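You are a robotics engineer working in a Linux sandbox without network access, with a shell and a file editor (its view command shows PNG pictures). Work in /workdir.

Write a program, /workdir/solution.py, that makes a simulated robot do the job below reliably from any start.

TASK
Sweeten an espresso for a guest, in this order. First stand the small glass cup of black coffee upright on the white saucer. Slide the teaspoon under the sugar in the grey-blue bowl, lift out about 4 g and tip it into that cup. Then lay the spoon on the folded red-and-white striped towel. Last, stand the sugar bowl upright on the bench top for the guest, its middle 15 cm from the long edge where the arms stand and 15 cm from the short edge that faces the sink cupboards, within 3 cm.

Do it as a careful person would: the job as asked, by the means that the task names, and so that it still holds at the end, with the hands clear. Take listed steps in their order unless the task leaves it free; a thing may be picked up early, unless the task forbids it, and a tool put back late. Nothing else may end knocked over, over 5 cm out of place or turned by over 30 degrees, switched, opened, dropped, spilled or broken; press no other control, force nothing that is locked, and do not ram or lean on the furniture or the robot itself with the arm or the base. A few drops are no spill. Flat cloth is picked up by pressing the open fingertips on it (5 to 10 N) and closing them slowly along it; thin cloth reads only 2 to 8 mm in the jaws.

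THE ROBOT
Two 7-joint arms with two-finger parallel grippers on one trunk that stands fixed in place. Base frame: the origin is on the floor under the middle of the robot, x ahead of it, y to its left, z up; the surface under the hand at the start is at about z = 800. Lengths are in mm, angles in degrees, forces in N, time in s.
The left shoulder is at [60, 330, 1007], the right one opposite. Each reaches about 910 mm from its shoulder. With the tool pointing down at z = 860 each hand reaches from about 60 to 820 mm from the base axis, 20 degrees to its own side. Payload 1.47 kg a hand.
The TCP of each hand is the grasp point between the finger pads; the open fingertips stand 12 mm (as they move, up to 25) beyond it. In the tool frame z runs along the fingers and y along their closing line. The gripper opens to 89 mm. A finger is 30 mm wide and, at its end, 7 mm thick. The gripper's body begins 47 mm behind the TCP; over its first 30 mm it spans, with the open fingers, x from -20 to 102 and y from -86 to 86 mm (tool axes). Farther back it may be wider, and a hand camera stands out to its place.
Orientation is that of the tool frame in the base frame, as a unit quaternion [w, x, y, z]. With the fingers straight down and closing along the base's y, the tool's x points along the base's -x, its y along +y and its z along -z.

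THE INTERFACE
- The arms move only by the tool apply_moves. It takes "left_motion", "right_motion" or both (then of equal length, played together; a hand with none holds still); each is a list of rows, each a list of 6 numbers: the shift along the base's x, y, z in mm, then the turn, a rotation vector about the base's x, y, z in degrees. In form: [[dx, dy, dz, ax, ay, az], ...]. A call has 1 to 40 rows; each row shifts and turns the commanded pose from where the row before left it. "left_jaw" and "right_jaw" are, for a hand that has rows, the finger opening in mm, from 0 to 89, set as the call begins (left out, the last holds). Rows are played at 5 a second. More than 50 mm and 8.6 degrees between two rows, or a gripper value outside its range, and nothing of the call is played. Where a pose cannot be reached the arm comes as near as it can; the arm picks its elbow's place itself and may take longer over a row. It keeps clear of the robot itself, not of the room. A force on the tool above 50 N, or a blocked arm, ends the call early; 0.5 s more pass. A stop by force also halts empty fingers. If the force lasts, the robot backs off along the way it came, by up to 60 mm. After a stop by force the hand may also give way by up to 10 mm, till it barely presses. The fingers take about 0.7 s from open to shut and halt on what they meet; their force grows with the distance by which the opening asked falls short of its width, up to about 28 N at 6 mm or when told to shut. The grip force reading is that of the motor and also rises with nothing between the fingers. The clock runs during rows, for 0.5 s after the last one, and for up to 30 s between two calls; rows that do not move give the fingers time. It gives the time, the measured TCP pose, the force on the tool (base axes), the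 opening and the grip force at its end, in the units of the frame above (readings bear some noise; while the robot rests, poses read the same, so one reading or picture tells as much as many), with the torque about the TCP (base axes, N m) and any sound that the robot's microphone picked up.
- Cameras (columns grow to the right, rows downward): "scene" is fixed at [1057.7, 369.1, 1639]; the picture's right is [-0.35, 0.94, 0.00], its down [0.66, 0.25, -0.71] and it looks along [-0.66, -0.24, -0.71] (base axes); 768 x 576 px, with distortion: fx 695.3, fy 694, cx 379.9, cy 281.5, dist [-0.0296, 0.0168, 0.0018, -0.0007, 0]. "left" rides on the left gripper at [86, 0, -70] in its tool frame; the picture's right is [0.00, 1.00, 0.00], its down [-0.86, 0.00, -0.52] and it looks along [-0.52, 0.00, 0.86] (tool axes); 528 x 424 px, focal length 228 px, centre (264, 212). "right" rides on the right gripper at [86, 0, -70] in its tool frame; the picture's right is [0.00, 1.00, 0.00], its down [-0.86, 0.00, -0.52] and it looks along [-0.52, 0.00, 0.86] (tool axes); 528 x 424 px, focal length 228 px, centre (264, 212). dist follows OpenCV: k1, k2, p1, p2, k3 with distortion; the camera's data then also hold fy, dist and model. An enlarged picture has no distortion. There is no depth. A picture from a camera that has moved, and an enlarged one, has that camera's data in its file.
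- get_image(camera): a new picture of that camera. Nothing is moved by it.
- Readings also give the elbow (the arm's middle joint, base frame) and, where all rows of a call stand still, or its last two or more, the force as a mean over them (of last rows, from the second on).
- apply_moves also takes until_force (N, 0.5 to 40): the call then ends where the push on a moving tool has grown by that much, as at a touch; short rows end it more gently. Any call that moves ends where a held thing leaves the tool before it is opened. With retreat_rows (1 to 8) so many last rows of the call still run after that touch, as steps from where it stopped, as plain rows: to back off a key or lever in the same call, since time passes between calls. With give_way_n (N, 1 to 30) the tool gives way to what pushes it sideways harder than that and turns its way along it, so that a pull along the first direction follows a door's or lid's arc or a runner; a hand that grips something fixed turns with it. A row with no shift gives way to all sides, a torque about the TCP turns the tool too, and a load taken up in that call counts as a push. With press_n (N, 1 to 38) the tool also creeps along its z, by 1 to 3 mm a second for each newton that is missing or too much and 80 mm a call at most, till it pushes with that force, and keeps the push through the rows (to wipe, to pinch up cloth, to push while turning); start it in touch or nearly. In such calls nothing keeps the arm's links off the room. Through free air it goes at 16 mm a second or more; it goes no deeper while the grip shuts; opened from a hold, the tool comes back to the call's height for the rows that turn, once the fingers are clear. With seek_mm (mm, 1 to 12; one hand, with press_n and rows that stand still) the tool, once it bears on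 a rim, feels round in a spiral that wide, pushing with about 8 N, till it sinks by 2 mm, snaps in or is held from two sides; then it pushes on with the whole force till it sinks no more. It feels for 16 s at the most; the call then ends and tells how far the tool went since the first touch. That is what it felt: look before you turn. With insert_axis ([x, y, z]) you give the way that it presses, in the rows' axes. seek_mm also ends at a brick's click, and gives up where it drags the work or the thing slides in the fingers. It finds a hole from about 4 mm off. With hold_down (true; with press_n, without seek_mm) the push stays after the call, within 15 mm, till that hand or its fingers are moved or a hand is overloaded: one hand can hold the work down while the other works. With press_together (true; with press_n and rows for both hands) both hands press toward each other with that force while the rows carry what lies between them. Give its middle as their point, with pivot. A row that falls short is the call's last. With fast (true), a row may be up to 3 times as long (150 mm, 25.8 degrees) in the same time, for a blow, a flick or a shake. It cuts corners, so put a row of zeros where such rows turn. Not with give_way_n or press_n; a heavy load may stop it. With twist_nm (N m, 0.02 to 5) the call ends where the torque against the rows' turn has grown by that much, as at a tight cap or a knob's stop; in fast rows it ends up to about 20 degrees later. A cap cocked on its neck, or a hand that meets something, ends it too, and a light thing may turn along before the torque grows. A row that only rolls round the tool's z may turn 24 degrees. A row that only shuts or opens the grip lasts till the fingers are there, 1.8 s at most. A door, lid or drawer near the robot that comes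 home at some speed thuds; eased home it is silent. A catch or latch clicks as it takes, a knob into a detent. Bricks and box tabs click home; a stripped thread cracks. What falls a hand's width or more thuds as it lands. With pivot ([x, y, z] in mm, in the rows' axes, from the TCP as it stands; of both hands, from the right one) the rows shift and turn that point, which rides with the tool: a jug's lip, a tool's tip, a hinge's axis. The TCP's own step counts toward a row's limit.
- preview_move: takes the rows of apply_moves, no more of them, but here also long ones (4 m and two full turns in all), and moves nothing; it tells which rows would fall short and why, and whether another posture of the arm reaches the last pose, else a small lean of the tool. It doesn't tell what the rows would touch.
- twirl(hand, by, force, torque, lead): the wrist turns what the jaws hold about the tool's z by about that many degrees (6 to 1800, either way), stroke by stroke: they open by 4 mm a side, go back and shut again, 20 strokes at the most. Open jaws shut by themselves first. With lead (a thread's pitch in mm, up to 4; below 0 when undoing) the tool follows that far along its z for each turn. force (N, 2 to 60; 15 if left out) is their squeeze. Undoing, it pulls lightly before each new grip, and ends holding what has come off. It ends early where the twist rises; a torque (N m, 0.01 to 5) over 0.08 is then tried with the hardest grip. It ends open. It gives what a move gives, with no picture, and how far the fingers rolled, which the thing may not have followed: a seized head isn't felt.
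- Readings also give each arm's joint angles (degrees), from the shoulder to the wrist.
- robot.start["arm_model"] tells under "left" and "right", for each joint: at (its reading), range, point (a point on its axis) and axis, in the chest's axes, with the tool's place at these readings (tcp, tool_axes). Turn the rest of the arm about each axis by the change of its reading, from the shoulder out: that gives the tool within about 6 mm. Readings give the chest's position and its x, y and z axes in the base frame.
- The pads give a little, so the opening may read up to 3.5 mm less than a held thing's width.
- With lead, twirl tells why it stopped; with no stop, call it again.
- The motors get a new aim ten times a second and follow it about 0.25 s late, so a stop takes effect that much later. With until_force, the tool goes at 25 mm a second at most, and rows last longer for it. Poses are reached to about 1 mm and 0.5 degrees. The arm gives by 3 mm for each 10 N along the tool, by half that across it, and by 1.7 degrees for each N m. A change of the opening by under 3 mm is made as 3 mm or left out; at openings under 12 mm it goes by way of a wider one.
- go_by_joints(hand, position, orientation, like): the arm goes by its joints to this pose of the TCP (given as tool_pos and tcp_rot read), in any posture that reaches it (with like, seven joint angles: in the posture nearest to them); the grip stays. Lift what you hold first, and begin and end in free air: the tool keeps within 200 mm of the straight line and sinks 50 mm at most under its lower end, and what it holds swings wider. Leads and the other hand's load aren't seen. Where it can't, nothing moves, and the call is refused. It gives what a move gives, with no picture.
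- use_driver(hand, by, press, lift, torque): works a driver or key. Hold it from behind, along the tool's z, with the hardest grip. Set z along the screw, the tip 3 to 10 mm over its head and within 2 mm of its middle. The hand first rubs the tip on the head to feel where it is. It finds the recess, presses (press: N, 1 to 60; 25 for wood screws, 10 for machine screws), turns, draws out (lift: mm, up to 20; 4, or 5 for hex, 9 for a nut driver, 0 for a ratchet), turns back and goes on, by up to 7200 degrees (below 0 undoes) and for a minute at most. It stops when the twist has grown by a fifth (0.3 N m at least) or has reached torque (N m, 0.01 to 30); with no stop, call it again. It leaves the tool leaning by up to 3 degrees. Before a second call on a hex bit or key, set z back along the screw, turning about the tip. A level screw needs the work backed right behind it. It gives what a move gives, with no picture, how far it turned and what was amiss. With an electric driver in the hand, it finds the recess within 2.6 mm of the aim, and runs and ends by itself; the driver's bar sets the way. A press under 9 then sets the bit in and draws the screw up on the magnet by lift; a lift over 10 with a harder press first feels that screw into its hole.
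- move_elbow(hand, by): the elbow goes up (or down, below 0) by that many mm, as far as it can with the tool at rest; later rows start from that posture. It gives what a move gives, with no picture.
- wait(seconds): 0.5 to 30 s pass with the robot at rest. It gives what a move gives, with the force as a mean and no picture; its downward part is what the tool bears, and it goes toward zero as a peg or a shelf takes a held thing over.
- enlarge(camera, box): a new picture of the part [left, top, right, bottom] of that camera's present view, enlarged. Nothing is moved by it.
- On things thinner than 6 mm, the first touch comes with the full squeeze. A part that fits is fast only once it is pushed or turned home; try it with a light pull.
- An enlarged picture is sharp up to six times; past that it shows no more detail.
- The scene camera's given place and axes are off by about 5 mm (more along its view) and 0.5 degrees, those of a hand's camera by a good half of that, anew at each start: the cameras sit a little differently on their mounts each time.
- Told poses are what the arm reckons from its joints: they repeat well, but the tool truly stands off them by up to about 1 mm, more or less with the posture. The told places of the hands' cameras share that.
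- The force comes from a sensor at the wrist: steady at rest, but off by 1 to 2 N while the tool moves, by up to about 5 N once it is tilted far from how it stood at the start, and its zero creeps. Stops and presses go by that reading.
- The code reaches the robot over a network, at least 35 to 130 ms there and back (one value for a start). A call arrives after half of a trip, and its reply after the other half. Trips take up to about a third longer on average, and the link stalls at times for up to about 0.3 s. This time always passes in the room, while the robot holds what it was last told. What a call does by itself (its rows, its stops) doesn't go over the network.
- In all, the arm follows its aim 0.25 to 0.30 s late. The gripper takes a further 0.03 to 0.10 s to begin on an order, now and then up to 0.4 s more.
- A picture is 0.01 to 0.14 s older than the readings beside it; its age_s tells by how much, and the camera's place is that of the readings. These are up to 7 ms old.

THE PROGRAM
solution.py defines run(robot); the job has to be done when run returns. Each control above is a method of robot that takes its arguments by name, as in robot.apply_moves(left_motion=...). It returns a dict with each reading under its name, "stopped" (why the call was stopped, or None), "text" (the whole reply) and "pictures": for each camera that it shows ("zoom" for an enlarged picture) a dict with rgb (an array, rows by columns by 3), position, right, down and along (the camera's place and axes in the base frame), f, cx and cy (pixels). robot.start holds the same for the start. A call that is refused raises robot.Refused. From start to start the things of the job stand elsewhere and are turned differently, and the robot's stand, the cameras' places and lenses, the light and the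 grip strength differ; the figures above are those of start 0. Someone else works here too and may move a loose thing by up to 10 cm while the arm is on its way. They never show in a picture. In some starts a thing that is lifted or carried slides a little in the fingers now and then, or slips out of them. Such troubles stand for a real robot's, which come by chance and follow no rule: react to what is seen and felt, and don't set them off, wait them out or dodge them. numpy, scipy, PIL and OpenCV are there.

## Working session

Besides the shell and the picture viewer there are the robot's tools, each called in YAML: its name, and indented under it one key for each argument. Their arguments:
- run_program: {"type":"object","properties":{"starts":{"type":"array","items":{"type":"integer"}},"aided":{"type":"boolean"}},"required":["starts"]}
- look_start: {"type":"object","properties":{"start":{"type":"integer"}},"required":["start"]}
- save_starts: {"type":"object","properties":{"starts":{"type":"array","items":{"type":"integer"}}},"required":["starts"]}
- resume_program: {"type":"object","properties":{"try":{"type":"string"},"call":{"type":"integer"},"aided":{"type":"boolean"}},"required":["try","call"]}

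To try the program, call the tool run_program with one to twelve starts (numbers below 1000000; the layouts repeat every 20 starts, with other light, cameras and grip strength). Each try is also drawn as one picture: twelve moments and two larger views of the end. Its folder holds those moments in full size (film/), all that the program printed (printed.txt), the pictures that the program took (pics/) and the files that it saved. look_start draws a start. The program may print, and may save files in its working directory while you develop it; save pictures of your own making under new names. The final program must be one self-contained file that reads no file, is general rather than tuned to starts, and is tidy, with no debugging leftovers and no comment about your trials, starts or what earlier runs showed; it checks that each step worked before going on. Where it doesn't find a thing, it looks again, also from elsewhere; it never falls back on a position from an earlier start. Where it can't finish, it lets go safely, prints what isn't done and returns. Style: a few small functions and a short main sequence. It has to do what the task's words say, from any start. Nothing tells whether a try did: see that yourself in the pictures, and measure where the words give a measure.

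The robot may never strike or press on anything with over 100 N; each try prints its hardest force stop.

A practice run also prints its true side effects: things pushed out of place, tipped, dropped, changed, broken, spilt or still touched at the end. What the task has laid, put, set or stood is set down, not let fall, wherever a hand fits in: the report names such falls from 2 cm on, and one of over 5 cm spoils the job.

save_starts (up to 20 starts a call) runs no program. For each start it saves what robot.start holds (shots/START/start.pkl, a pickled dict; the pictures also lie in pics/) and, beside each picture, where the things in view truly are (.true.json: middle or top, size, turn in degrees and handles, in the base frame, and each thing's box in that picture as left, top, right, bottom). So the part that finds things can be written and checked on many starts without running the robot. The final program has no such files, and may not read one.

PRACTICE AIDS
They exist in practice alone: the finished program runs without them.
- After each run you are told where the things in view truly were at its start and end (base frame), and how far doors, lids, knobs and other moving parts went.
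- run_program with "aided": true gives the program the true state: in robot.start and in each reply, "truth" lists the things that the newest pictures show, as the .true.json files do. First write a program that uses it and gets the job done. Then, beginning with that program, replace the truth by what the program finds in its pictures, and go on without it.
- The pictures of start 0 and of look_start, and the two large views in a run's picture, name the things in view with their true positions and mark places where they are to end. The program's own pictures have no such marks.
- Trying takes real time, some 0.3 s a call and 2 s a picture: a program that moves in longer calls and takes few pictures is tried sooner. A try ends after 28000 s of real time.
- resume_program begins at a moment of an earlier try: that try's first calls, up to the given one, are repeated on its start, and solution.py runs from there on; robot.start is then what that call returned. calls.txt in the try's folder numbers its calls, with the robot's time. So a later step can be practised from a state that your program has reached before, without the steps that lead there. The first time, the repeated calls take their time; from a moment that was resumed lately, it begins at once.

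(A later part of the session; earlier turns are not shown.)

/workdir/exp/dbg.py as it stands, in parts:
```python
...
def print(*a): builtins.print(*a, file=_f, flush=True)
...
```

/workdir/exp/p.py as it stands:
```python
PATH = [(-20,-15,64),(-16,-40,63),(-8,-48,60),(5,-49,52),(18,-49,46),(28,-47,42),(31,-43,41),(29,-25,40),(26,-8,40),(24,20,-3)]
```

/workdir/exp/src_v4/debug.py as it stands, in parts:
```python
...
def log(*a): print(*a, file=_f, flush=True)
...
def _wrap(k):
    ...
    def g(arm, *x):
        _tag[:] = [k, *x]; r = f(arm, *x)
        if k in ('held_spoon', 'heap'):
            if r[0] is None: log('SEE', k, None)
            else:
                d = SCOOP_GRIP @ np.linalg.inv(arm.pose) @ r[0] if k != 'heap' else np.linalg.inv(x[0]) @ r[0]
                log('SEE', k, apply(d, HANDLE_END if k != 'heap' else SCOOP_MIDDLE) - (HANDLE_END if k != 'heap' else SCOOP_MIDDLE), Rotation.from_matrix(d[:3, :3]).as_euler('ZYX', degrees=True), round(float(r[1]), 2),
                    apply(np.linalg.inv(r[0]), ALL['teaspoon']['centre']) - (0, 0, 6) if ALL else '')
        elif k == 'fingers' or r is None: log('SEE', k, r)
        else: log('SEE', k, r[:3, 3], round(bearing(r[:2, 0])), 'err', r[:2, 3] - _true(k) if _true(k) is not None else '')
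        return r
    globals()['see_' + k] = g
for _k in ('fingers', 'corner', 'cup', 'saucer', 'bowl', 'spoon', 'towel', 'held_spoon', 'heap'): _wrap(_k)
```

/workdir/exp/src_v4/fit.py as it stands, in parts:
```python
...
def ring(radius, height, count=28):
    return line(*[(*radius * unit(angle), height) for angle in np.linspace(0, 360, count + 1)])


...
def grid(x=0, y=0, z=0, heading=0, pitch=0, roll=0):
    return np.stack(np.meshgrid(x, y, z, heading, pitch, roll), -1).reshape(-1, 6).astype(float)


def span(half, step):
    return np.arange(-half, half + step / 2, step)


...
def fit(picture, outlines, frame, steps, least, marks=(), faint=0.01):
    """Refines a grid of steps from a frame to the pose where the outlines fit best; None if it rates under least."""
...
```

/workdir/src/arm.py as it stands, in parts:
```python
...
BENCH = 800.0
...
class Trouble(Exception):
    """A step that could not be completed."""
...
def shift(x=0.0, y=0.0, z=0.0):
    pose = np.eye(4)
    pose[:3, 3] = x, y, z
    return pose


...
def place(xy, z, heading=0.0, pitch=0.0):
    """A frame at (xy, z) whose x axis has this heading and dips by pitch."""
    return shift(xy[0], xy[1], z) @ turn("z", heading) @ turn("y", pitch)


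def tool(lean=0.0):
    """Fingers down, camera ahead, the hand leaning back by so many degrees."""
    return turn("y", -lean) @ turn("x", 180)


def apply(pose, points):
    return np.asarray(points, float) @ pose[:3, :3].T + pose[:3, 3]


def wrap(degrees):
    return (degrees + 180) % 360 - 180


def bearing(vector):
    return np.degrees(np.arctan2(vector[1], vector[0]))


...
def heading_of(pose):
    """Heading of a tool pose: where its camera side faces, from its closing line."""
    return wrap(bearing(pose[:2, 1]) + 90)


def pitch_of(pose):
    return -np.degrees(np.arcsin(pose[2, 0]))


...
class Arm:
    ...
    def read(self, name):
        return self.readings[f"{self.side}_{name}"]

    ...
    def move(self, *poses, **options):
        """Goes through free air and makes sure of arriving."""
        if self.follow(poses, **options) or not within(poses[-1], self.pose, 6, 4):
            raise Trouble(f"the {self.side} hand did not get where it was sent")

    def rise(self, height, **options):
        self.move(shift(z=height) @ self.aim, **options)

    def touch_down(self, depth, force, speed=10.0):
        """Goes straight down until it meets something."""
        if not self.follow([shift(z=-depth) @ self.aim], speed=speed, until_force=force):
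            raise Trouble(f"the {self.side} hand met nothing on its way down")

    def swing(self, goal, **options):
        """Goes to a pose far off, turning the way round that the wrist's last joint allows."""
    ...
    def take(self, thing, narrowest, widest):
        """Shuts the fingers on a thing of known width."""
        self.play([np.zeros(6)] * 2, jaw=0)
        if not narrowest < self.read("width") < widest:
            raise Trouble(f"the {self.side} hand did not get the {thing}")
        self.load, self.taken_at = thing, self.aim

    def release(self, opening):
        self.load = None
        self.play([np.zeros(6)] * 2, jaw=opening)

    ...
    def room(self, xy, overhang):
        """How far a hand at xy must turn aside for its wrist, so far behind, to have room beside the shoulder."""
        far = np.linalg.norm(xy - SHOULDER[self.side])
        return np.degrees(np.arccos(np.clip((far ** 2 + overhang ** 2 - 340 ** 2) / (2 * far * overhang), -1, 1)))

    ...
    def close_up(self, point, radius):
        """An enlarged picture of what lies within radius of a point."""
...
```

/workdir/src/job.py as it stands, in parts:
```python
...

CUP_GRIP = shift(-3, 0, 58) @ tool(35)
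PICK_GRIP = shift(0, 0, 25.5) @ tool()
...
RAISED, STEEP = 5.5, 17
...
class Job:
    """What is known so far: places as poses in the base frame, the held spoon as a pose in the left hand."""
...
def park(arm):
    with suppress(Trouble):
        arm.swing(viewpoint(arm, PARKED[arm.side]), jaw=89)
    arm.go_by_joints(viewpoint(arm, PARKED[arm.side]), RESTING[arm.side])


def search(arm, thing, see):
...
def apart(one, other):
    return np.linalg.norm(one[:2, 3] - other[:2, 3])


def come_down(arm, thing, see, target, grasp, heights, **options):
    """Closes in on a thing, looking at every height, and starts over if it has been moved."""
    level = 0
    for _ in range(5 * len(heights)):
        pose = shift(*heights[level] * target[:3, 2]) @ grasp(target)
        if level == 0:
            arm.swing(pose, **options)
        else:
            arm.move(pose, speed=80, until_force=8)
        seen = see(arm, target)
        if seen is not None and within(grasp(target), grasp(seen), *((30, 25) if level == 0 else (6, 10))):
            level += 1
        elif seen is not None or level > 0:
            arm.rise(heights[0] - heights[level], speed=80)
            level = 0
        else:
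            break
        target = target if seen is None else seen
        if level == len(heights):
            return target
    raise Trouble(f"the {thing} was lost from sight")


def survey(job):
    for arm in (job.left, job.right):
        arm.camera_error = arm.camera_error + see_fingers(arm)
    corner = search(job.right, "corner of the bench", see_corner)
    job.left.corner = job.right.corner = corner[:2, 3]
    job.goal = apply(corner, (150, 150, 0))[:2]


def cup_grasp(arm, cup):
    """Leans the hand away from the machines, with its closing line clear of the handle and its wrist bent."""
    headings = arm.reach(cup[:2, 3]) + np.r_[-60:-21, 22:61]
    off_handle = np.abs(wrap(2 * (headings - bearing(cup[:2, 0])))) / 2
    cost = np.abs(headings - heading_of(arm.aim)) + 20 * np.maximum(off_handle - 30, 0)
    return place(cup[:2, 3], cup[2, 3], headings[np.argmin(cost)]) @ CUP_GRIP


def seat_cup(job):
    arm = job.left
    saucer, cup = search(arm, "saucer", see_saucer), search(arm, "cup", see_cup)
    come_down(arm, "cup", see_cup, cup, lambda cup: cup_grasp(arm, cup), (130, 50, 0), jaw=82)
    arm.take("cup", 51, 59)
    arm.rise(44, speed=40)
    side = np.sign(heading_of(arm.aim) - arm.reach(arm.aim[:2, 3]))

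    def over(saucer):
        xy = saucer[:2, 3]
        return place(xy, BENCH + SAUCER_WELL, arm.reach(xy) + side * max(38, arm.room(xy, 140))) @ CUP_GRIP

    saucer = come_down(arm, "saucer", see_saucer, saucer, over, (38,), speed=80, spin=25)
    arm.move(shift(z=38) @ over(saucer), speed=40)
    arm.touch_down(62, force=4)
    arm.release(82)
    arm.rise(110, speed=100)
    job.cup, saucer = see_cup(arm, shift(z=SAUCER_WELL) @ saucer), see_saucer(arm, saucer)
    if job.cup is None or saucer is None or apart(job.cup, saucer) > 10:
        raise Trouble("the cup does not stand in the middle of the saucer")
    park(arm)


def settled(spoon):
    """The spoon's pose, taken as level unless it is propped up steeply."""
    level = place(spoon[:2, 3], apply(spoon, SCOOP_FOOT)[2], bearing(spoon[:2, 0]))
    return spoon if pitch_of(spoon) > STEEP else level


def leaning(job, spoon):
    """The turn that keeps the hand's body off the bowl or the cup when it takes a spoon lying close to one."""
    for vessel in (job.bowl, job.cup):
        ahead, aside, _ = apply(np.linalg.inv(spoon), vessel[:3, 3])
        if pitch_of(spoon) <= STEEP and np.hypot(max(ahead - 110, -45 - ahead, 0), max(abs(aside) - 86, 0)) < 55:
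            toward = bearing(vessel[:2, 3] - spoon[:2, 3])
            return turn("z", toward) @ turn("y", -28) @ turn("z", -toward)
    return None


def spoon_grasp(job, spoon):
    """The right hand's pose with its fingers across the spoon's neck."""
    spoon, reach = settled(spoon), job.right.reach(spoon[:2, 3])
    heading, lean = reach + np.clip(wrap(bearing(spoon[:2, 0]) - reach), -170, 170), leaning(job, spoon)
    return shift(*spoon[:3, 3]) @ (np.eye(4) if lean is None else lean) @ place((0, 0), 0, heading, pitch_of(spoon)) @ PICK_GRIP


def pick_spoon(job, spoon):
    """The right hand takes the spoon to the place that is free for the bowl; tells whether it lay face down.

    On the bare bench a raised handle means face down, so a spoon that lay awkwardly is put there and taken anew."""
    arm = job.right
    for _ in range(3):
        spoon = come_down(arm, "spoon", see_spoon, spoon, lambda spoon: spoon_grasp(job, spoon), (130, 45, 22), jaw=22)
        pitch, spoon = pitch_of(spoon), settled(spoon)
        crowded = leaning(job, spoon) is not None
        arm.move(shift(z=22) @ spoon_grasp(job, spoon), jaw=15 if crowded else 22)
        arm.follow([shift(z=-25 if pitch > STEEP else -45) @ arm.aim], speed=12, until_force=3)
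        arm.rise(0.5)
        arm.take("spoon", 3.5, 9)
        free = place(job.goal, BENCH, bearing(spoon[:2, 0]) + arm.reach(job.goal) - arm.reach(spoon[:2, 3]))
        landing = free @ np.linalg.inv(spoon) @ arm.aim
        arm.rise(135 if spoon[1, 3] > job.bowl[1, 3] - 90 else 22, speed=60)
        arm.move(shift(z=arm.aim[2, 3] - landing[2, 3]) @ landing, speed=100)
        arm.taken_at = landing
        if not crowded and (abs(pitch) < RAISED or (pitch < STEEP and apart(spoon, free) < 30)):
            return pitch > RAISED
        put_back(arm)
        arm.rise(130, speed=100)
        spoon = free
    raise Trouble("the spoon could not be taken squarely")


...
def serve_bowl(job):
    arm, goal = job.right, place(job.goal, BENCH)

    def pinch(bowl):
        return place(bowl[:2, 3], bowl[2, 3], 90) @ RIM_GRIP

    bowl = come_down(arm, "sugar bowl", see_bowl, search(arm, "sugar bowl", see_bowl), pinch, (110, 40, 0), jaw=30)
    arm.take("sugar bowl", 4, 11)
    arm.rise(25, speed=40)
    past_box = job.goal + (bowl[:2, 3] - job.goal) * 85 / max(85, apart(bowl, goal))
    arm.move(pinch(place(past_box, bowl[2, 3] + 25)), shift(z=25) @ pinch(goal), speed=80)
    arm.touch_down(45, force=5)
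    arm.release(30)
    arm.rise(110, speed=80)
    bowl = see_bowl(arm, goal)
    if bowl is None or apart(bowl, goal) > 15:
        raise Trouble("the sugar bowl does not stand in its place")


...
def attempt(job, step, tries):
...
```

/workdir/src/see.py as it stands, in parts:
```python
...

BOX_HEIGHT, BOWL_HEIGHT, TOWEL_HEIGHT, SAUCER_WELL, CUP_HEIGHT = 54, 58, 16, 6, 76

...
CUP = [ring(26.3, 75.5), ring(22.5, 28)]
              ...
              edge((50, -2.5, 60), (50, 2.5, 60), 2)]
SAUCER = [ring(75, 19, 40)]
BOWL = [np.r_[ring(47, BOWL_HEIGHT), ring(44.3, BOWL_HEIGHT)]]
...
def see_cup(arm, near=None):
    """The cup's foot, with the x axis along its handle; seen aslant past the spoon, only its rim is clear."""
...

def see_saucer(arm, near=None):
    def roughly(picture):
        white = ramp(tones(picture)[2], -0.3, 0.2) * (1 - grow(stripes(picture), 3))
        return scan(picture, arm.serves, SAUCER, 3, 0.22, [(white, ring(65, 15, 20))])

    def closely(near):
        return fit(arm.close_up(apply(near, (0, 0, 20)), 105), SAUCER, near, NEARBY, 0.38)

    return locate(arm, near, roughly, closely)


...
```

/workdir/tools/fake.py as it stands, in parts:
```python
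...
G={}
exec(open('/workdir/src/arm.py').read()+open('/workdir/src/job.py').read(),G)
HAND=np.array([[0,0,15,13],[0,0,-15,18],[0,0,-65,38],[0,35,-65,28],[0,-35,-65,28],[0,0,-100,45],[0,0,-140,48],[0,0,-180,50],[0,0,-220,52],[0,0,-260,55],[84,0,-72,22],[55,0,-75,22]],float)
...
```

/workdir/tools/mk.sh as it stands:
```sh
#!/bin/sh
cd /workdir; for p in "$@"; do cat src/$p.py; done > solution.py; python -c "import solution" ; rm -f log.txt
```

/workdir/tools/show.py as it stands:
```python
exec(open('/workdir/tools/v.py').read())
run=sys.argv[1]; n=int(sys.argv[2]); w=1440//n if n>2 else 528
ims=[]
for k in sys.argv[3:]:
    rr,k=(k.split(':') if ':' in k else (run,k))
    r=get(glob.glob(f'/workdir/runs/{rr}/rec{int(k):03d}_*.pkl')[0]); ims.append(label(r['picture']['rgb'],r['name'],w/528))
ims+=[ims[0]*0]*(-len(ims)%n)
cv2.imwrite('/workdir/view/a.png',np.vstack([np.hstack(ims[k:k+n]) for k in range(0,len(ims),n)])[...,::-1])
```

```bash
cd /workdir && python3 - <<'E'
p='src/job.py'; s=open(p).read()
a=s.index('def leaning(job, spoon):'); b=s.index('def pick_spoon(')
s=s[:a]+'''def leaning(job, spoon):
    """How far, and from which bearing, the hand must lean to keep its body off a bowl or cup close to the spoon."""
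    for vessel in (job.bowl, job.cup):
        ahead, aside, _ = apply(np.linalg.inv(spoon), vessel[:3, 3])
        overlap = 55 - np.hypot(max(ahead - 110, -45 - ahead, 0), max(abs(aside) - 86, 0))
        if overlap > 4 and pitch_of(spoon) <= STEEP:
            return min(0.7 * overlap, 28), bearing(vessel[:2, 3] - spoon[:2, 3])
    return 0, 0


def spoon_grasp(job, spoon):
    """The right hand's pose with its fingers across the spoon's neck."""
    spoon, reach = settled(spoon), job.right.reach(spoon[:2, 3])
    heading = reach + np.clip(wrap(bearing(spoon[:2, 0]) - reach), -170, 170)
    lean, vessel = leaning(job, spoon)
    leant = place(spoon[:2, 3], spoon[2, 3], vessel, -lean)
    return leant @ place((0, 0), 0, heading - vessel, pitch_of(spoon)) @ PICK_GRIP


'''+s[b:]
s=s.replace('''        crowded = leaning(job, spoon) is not None
        arm.move(shift(z=22) @ spoon_grasp(job, spoon), jaw=15 if crowded else 22)
''','''        lean, _ = leaning(job, spoon)
        arm.move(shift(z=22) @ spoon_grasp(job, spoon), jaw=15 if lean else 22)
''').replace("        arm.rise(0.5)\n","        arm.rise(0.5 - 0.1 * lean)\n").replace("if not crowded and (","if not lean and (")
s=s.replace("CUP_GRIP = shift(-3, 0, 58) @ tool(35)","CUP_GRIP = shift(-3, 0, 50) @ tool(35)")
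a=s.index('def seat_cup(job):'); b=s.index('def settled(')
s=s[:a]+'''def carry_cup(arm, cup, saucer):
    """Takes the cup low over the bench and, if it still hangs clear of the rim, on to just over the saucer's well."""
    side = np.sign(heading_of(arm.aim) - arm.reach(arm.aim[:2, 3]))

    def over(foot):
        xy = foot[:2, 3]
        return place(xy, BENCH + SAUCER_WELL, arm.reach(xy) + side * max(38, arm.room(xy, 140))) @ CUP_GRIP

    beside = over(short_of(saucer, cup, 120))
    arm.rise(30, speed=40)
    arm.swing(shift(z=24) @ beside, speed=50, spin=25)
    arm.taken_at = shift(z=-SAUCER_WELL) @ beside
    held = see_held_cup(arm, arm.pose @ np.linalg.inv(CUP_GRIP))
    if held is None or held[2, 3] < BENCH + SAUCER_RIM + 4:
        raise Trouble("the cup has slid in the left hand")
    saucer = come_down(arm, "saucer", see_saucer, saucer, over, (24,), speed=50, spin=25)
    arm.move(shift(z=24) @ over(saucer), speed=40)
    return saucer


def seat_cup(job):
    arm = job.left
    saucer, cup = search(arm, "saucer", see_saucer), search(arm, "cup", see_cup)
    cup = come_down(arm, "cup", see_cup, cup, lambda cup: cup_grasp(arm, cup), (138, 58, 0), jaw=82)
    arm.take("cup", 50, 59)
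    saucer = carry_cup(arm, cup, saucer)
    arm.touch_down(48, force=4)
    arm.release(82)
    arm.rise(118, speed=100)
    job.cup, saucer = see_cup(arm, shift(z=SAUCER_WELL) @ saucer), see_saucer(arm, saucer)
    if job.cup is None or saucer is None or apart(job.cup, saucer) > 10:
        raise Trouble("the cup does not stand in the middle of the saucer")
    park(arm)


'''+s[b:]
s=s.replace('''def come_down(arm''','''def short_of(goal, start, distance):
    """The start, moved level toward the goal till it is no farther from it than this."""
    return shift(*(goal[:2, 3] - start[:2, 3]) * max(0, 1 - distance / (apart(goal, start) + 1e-9))) @ start


def come_down(arm''')
s=s.replace('''    past_box = job.goal + (bowl[:2, 3] - job.goal) * 85 / max(85, apart(bowl, goal))
    arm.move(pinch(place(past_box, bowl[2, 3] + 25)), shift(z=25) @ pinch(goal), speed=80)
''','''    arm.move(*[shift(z=25) @ pinch(foot) for foot in (short_of(goal, bowl, 85), goal)], speed=80)
''')
open(p,'w').write(s)
p='src/see.py'; s=open(p).read()
s=s.replace("BOX_HEIGHT, BOWL_HEIGHT, TOWEL_HEIGHT, SAUCER_WELL, CUP_HEIGHT = 54, 58, 16, 6, 76","BOX_HEIGHT, BOWL_HEIGHT, TOWEL_HEIGHT, SAUCER_WELL, SAUCER_RIM, CUP_HEIGHT = 54, 58, 16, 6, 19, 76")
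s=s.replace("SAUCER = [ring(75, 19, 40)]","SAUCER = [ring(75, SAUCER_RIM, 40)]")
s=s.replace('''def see_saucer(arm''','''def see_held_cup(arm, guess):
    """The foot of the cup in the hand, which is lower than the guess if it has slid."""
    steps = grid(span(9, 1.5), span(3, 1.5), np.arange(-36, 6, 1.5))
    return fit(arm.close_up(apply(guess, (0, 0, 60)), 62), CUP, guess, steps, 0.3)


def see_saucer(arm''')
open(p,'w').write(s)
p='src/debug.py'; s=open(p).read()
s=s.replace("elif k == 'fingers' or r is None: log('SEE', k, r)","elif k == 'fingers' or r is None: log('SEE', k, r)\n        elif k == 'held_cup': log('SEE', k, r[:3, 3] - x[0][:3, 3])").replace("'held_spoon', 'heap'): _wrap","'held_spoon', 'held_cup', 'heap'): _wrap")
open(p,'w').write(s)
E
cat > src/cups.py <<'E'

def unseat(job):
    arm = job.left
    cup = search(arm, "cup", lambda arm: see_cup(arm, job.cup) if job.cup is not None else see_cup(arm))
    on = job.cup is not None; job.cup = None
    cup = come_down(arm, "cup", see_cup, cup, lambda cup: cup_grasp(arm, cup), (138, 58, 0), jaw=82)
    arm.take("cup", 50, 59)
    xy = cup[:2, 3]
    far = np.array([_rng.uniform(600, 700), _rng.uniform(220, 420)])
    arm.rise(24 if on else 30, speed=40)
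    there = place(far, BENCH + 30, arm.reach(far) + np.sign(heading_of(arm.aim) - arm.reach(xy)) * 38) @ CUP_GRIP
    arm.swing(there, speed=50, spin=25)
    see_held_cup(arm, arm.pose @ np.linalg.inv(CUP_GRIP))
    arm.touch_down(50, force=4); arm.release(82); arm.rise(118, speed=100)
_rng = np.random.default_rng(1)
def run(robot):
    job = Job(robot); survey(job)
    try:
        for k in range(3):
            attempt(job, seat_cup, 3)
            if k < 2: attempt(job, unseat, 2)
    except Trouble as t: print(t)
E
tools/mk.sh arm fit see debug job cups
```

```text
(no output)
```

run_program:
  starts: [215,309,305,213]
  aided: true

```text
start 215: the program ran to its end; ended at 199 s after 124 calls; force stops 0; side effects: none; picture: runs/039_start215/film.png
truly, at the start (base frame, mm): small glass cup middle [706.0, 405.0, 838.0], turned -76.0 degrees; saucer middle [458.0, 176.0, 810.0], turned 28.0 degrees; teaspoon middle [436.0, -234.0, 807.0], turned 111.0 degrees; sugar bowl middle [500.0, -50.0, 883.0], turned -90.0 degrees; folded tea towel middle [676.0, -100.0, 808.0], turned 92.0 degrees; coffee bench front top [520.0, 520.0, 800.0], turned -90.0 degrees; sugar box middle [500.0, -50.0, 827.0], turned -90.0 degrees; cup size dial middle [732.0, 745.0, 1063.0], turned to -50.0 degrees (shut -50.0, open 50.0); steam machine brew button middle [738.0, 747.0, 1031.0], slid to -0.0 (shut 0.0, open 2.0)
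truly, at the end (base frame, mm): small glass cup middle [459.0, 161.0, 844.0], turned -91.0 degrees; saucer middle [458.0, 176.0, 810.0], turned 28.0 degrees; teaspoon middle [436.0, -234.0, 807.0], turned 111.0 degrees; sugar bowl middle [500.0, -50.0, 883.0], turned -90.0 degrees; folded tea towel middle [676.0, -100.0, 808.0], turned 92.0 degrees; coffee bench front top [520.0, 520.0, 800.0], turned -90.0 degrees; sugar box middle [500.0, -50.0, 827.0], turned -90.0 degrees
truly, parts that move: cup size dial turns from -50 (shut) to 50 (open) degrees: -50 at the start, -50 to -50 on the way, -50 at the end; steam machine brew button slides from 0 (shut) to 2 (open) mm: -0 at the start, -0 to -0 on the way, -0 at the end; milk spout turns from 0 (shut) to 75 (open) degrees: 0 at the start, 0 to 0 on the way, 0 at the end; froth dial turns from -60 (shut) to 60 (open) degrees: 60 at the start, 60 to 60 on the way, 60 at the end; latte machine capsule lid turns from 0 (shut) to 85 (open) degrees: -0 at the start, -0 to -0 on the way, -0 at the end; steam wand turns from 0 (shut) to 72 (open) degrees: 0 at the start, 0 to 0 on the way, 0 at the end

start 309: the program ran to its end; ended at 196 s after 115 calls; force stops 0; side effects: none; picture: runs/039_start309/film.png
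truly, at the start (base frame, mm): small glass cup middle [717.0, 223.0, 838.0], turned -173.0 degrees; saucer middle [384.0, 318.0, 810.0], turned -17.0 degrees; teaspoon middle [407.0, -302.0, 807.0], turned 172.0 degrees; sugar bowl middle [400.0, -50.0, 883.0], turned -90.0 degrees; folded tea towel middle [619.0, -71.0, 808.0], turned -84.0 degrees; coffee bench front top [420.0, 520.0, 800.0], turned -90.0 degrees; sugar box middle [400.0, -50.0, 827.0], turned -90.0 degrees; cup size dial middle [632.0, 745.0, 1063.0], turned to -50.0 degrees (shut -50.0, open 50.0); steam machine brew button middle [638.0, 747.0, 1031.0], slid to -0.0 (shut 0.0, open 2.0); folding cup shelf middle [601.0, 828.0, 945.0], turned to 92.0 degrees (shut 0.0, open 92.0); steam wand middle [671.0, 757.0, 940.0], turned to 0.0 degrees (shut 0.0, open 72.0); used vanilla coffee capsule middle [617.0, 687.0, 814.0], turned -86.0 degrees
truly, at the end (base frame, mm): small glass cup middle [379.0, 303.0, 844.0], turned -116.0 degrees; saucer middle [384.0, 318.0, 810.0], turned -17.0 degrees; teaspoon middle [407.0, -302.0, 807.0], turned 172.0 degrees; sugar bowl middle [400.0, -50.0, 883.0], turned -90.0 degrees; folded tea towel middle [619.0, -71.0, 808.0], turned -84.0 degrees; coffee bench front top [420.0, 520.0, 800.0], turned -90.0 degrees; sugar box middle [400.0, -50.0, 827.0], turned -90.0 degrees; steel waste bowl middle [820.0, -320.0, 835.0], turned -90.0 degrees; cup size dial middle [632.0, 745.0, 1063.0], turned to -50.0 degrees (shut -50.0, open 50.0); used dark coffee capsule middle [817.0, -301.0, 817.0], turned -90.0 degrees; double-wall glass mug middle [807.0, 463.0, 852.0], turned -6.0 degrees; decaf coffee capsule middle [774.0, -116.0, 818.0], turned 55.0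 degrees; used mild coffee capsule middle [824.0, -340.0, 817.0], turned -20.0 degrees; used vanilla coffee capsule middle [617.0, 687.0, 814.0], turned -86.0 degrees; vanilla coffee capsule middle [822.0, -169.0, 818.0], turned 105.0 degrees; decaf coffee capsule middle [823.0, -118.0, 818.0], turned -180.0 degrees
truly, parts that move: cup size dial turns from -50 (shut) to 50 (open) degrees: -50 at the start, -50 to -50 on the way, -50 at the end; steam machine brew button slides from 0 (shut) to 2 (open) mm: -0 at the start, -0 to -0 on the way, -0 at the end; folding cup shelf turns from 0 (shut) to 92 (open) degrees: 92 at the start, 92 to 92 on the way, 92 at the end; steam wand turns from 0 (shut) to 72 (open) degrees: 0 at the start, 0 to 0 on the way, 0 at the end; froth dial turns from -60 (shut) to 60 (open) degrees: 60 at the start, 60 to 60 on the way, 60 at the end; latte machine capsule lid turns from 0 (shut) to 85 (open) degrees: -0 at the start, -0 to -0 on the way, -0 at the end; frother button slides from 0 (shut) to 2 (open) mm: -0 at the start, -0 to -0 on the way, -0 at the end; espresso button slides from 0 (shut) to 2 (open) mm: -0 at the start, -0 to -0 on the way, -0 at the end

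start 305: the program ran to its end; ended at 201 s after 128 calls; force stops 0; side effects: none; picture: runs/039_start305/film.png
truly, at the start (base frame, mm): small glass cup middle [638.0, 425.0, 838.0], turned -84.0 degrees; saucer middle [526.0, 150.0, 810.0], turned 82.0 degrees; teaspoon middle [442.0, -181.0, 807.0], turned -164.0 degrees; sugar bowl middle [450.0, -50.0, 883.0], turned -90.0 degrees; folded tea towel middle [660.0, -259.0, 808.0], turned 24.0 degrees; coffee bench front top [470.0, 520.0, 800.0], turned -90.0 degrees; sugar box middle [450.0, -50.0, 827.0], turned -90.0 degrees; cup size dial middle [682.0, 745.0, 1063.0], turned to -50.0 degrees (shut -50.0, open 50.0); steam machine brew button middle [688.0, 747.0, 1031.0], slid to -0.0 (shut 0.0, open 2.0); folding cup shelf middle [651.0, 828.0, 945.0], turned to 92.0 degrees (shut 0.0, open 92.0); used vanilla coffee capsule middle [667.0, 687.0, 814.0], turned -86.0 degrees; steam wand middle [721.0, 757.0, 940.0], turned to 0.0 degrees (shut 0.0, open 72.0); steam machine capsule lid middle [727.0, 807.0, 1105.0], turned to -0.0 degrees (shut 0.0, open 100.0)
truly, at the end (base frame, mm): small glass cup middle [519.0, 141.0, 844.0], turned -137.0 degrees; saucer middle [526.0, 150.0, 810.0], turned 82.0 degrees; teaspoon middle [442.0, -181.0, 807.0], turned -164.0 degrees; sugar bowl middle [450.0, -50.0, 883.0], turned -90.0 degrees; folded tea towel middle [660.0, -259.0, 808.0], turned 24.0 degrees; sugar box middle [450.0, -50.0, 827.0], turned -90.0 degrees; cup size dial middle [682.0, 745.0, 1063.0], turned to -50.0 degrees (shut -50.0, open 50.0); steam machine brew button middle [688.0, 747.0, 1031.0], slid to -0.0 (shut 0.0, open 2.0); used vanilla coffee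 capsule middle [667.0, 687.0, 814.0], turned -86.0 degrees; steel waste bowl middle [870.0, -320.0, 835.0], turned -90.0 degrees; used dark coffee capsule middle [867.0, -301.0, 817.0], turned -90.0 degrees; decaf coffee capsule middle [824.0, -116.0, 818.0], turned 55.0 degrees; double-wall glass mug middle [857.0, 463.0, 852.0], turned -6.0 degrees
truly, parts that move: cup size dial turns from -50 (shut) to 50 (open) degrees: -50 at the start, -50 to -50 on the way, -50 at the end; steam machine brew button slides from 0 (shut) to 2 (open) mm: -0 at the start, -0 to -0 on the way, -0 at the end; folding cup shelf turns from 0 (shut) to 92 (open) degrees: 92 at the start, 92 to 92 on the way, 92 at the end; steam wand turns from 0 (shut) to 72 (open) degrees: 0 at the start, 0 to 0 on the way, 0 at the end; steam machine capsule lid turns from 0 (shut) to 100 (open) degrees: -0 at the start, -0 to -0 on the way, -0 at the end; froth dial turns from -60 (shut) to 60 (open) degrees: 60 at the start, 60 to 60 on the way, 60 at the end; latte machine capsule lid turns from 0 (shut) to 85 (open) degrees: -0 at the start, -0 to -0 on the way, -0 at the end; espresso button slides from 0 (shut) to 2 (open) mm: -0 at the start, -0 to -0 on the way, -0 at the end

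start 213: the program ran to its end; ended at 169 s after 115 calls; force stops 0; side effects: none; picture: runs/039_start213/film.png
truly, at the start (base frame, mm): small glass cup middle [723.0, 235.0, 838.0], turned 155.0 degrees; saucer middle [458.0, 378.0, 810.0], turned -147.0 degrees; teaspoon middle [483.0, -184.0, 807.0], turned 173.0 degrees; sugar bowl middle [450.0, -50.0, 883.0], turned -90.0 degrees; folded tea towel middle [642.0, -27.0, 808.0], turned 170.0 degrees; coffee bench front top [470.0, 520.0, 800.0], turned -90.0 degrees; sugar box middle [450.0, -50.0, 827.0], turned -90.0 degrees; folding cup shelf middle [651.0, 829.0, 945.0], turned to 92.0 degrees (shut 0.0, open 92.0); used vanilla coffee capsule middle [667.0, 687.0, 814.0], turned -86.0 degrees; steam wand middle [721.0, 758.0, 940.0], turned to 0.0 degrees (shut 0.0, open 72.0)
truly, at the end (base frame, mm): small glass cup middle [456.0, 389.0, 844.0], turned 103.0 degrees; saucer middle [458.0, 378.0, 810.0], turned -147.0 degrees; teaspoon middle [483.0, -184.0, 807.0], turned 173.0 degrees; sugar bowl middle [450.0, -50.0, 883.0], turned -90.0 degrees; folded tea towel middle [642.0, -27.0, 808.0], turned 170.0 degrees; coffee bench front top [470.0, 520.0, 800.0], turned -90.0 degrees; sugar box middle [450.0, -50.0, 827.0], turned -90.0 degrees; used vanilla coffee capsule middle [667.0, 687.0, 814.0], turned -86.0 degrees; decaf coffee capsule middle [824.0, -116.0, 818.0], turned 55.0 degrees; double-wall glass mug middle [857.0, 463.0, 852.0], turned -6.0 degrees
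truly, parts that move: folding cup shelf turns from 0 (shut) to 92 (open) degrees: 92 at the start, 92 to 92 on the way, 92 at the end; steam wand turns from 0 (shut) to 72 (open) degrees: 0 at the start, 0 to 0 on the way, 0 at the end; froth dial turns from -60 (shut) to 60 (open) degrees: 60 at the start, 60 to 60 on the way, 60 at the end; latte machine capsule lid turns from 0 (shut) to 85 (open) degrees: -0 at the start, -0 to -0 on the way, -0 at the end; latte button slides from 0 (shut) to 2 (open) mm: -0 at the start, -0 to -0 on the way, -0 at the end
```

```bash
cd /workdir && for d in runs/039_*; do echo $d; grep -E -B1 "SEE held_cup|SEE saucer" $d/log.txt | grep -A1 -E "of 0.3 |of 0.38" | grep -E "held_cup|fit" | sed -E 's/   fit ([0-9.]+) of ([0-9.]+).*/\1/; s/SEE held_cup//' | tr '\n' ' '; echo;  grep -E "stopped" $d/log.txt | sed -E 's/ +([0-9.]+) l (\[[^]]*\]).* w ([0-9.]+) .*/\2 \3;/' | tr '\n' ' '; echo; done; ls runs/039_start215 | grep -E "held|saucerZ" | head -5; python3 tools/show.py 039_start215 3 11 12 13
```

```text
runs/039_start213
0.89 0.8  [-1.6 -1.4  1. ] 0.6 0.72 0.88  [-0.4 -0.3  1.2] 0.89 0.85  [ 0.5 -0.7  2.3] 0.63 0.78 0.82  [-0.2 -0.7  2. ] 0.87 0.85  [ 0.1 -0.2  1.8] 0.68 0.77 
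[458. 378. 857.] 55.1; [649. 412. 850.] 54.3; [458. 379. 856.] 54.7; [612. 410. 850.] 54.7; [458. 378. 856.] 54.7; 
runs/039_start215
0.76 0.82  [1.5 0.  1.7] 0.7 0.79 0.6  [-1.7  0.   4.4] 0.77 0.83  [ 1.8 -0.   1.9] 0.66 0.84 0.84  [1.  0.2 1.4] 0.76 0.83  [1.7 0.2 1.6] 0.68 0.85 
[458. 177. 851.] 53.8; [648. 411. 842.] 53.4; [458. 177. 856.] 55.0; [614. 410. 850.] 55.4; [457. 176. 856.] 54.2; 
runs/039_start305
0.92 0.84  [ 0.7 -0.1 -0.8] 0.71 0.83 0.85  [0.9 0.3 0.8] 0.93 0.84  [0.8 0.2 5.8] 0.68 0.86 0.87  [0.8 0.4 5. ] 0.93 0.71  [-1.1 -0.6  5.6] 0.69 0.83 
[522. 148. 856.] 54.9; [651. 408. 850.] 54.3; [523. 148. 852.] 54.0; [614. 406. 846.] 54.0; [523. 147. 848.] 53.6; 
runs/039_start309
0.8 0.76  [ 0.3 -0.9 -0. ] 0.75 0.86 0.83  [ 0.7 -0.   5.8] 0.8 0.82  [ 1.1 -0.1  0.3] 0.71 0.88 0.84  [ 0. -1.  1.] 0.8 0.8  [ 0.1 -1.4 -0.1] 0.67 0.86 
[383. 314. 856.] 54.7; [651. 408. 839.] 53.3; [385. 313. 856.] 54.5; [611. 412. 850.] 54.7; [384. 319. 856.] 54.7; 
rec005_saucerZ.pkl
rec012_held_cupZ.pkl
rec013_saucerZ.pkl
rec015_saucerZ.pkl
rec022_held_cupZ.pkl
```

View /workdir/view/a.png

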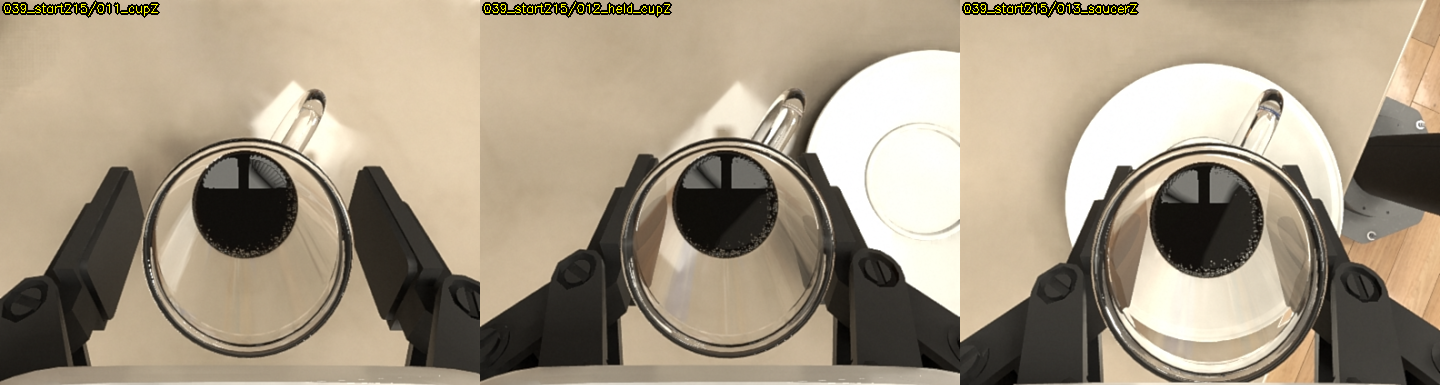

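```bash
cd /workdir && sed -i 's/np.arange(-36, 6, 1.5))/np.arange(-36, 15, 1.5))/; s/"""The foot of the cup in the hand, which is lower than the guess if it has slid."""/"""The foot of the cup in the hand, which may have slid away from the guess."""/' src/see.py && tools/mk.sh arm fit see debug job
```

```text
(no output)
```

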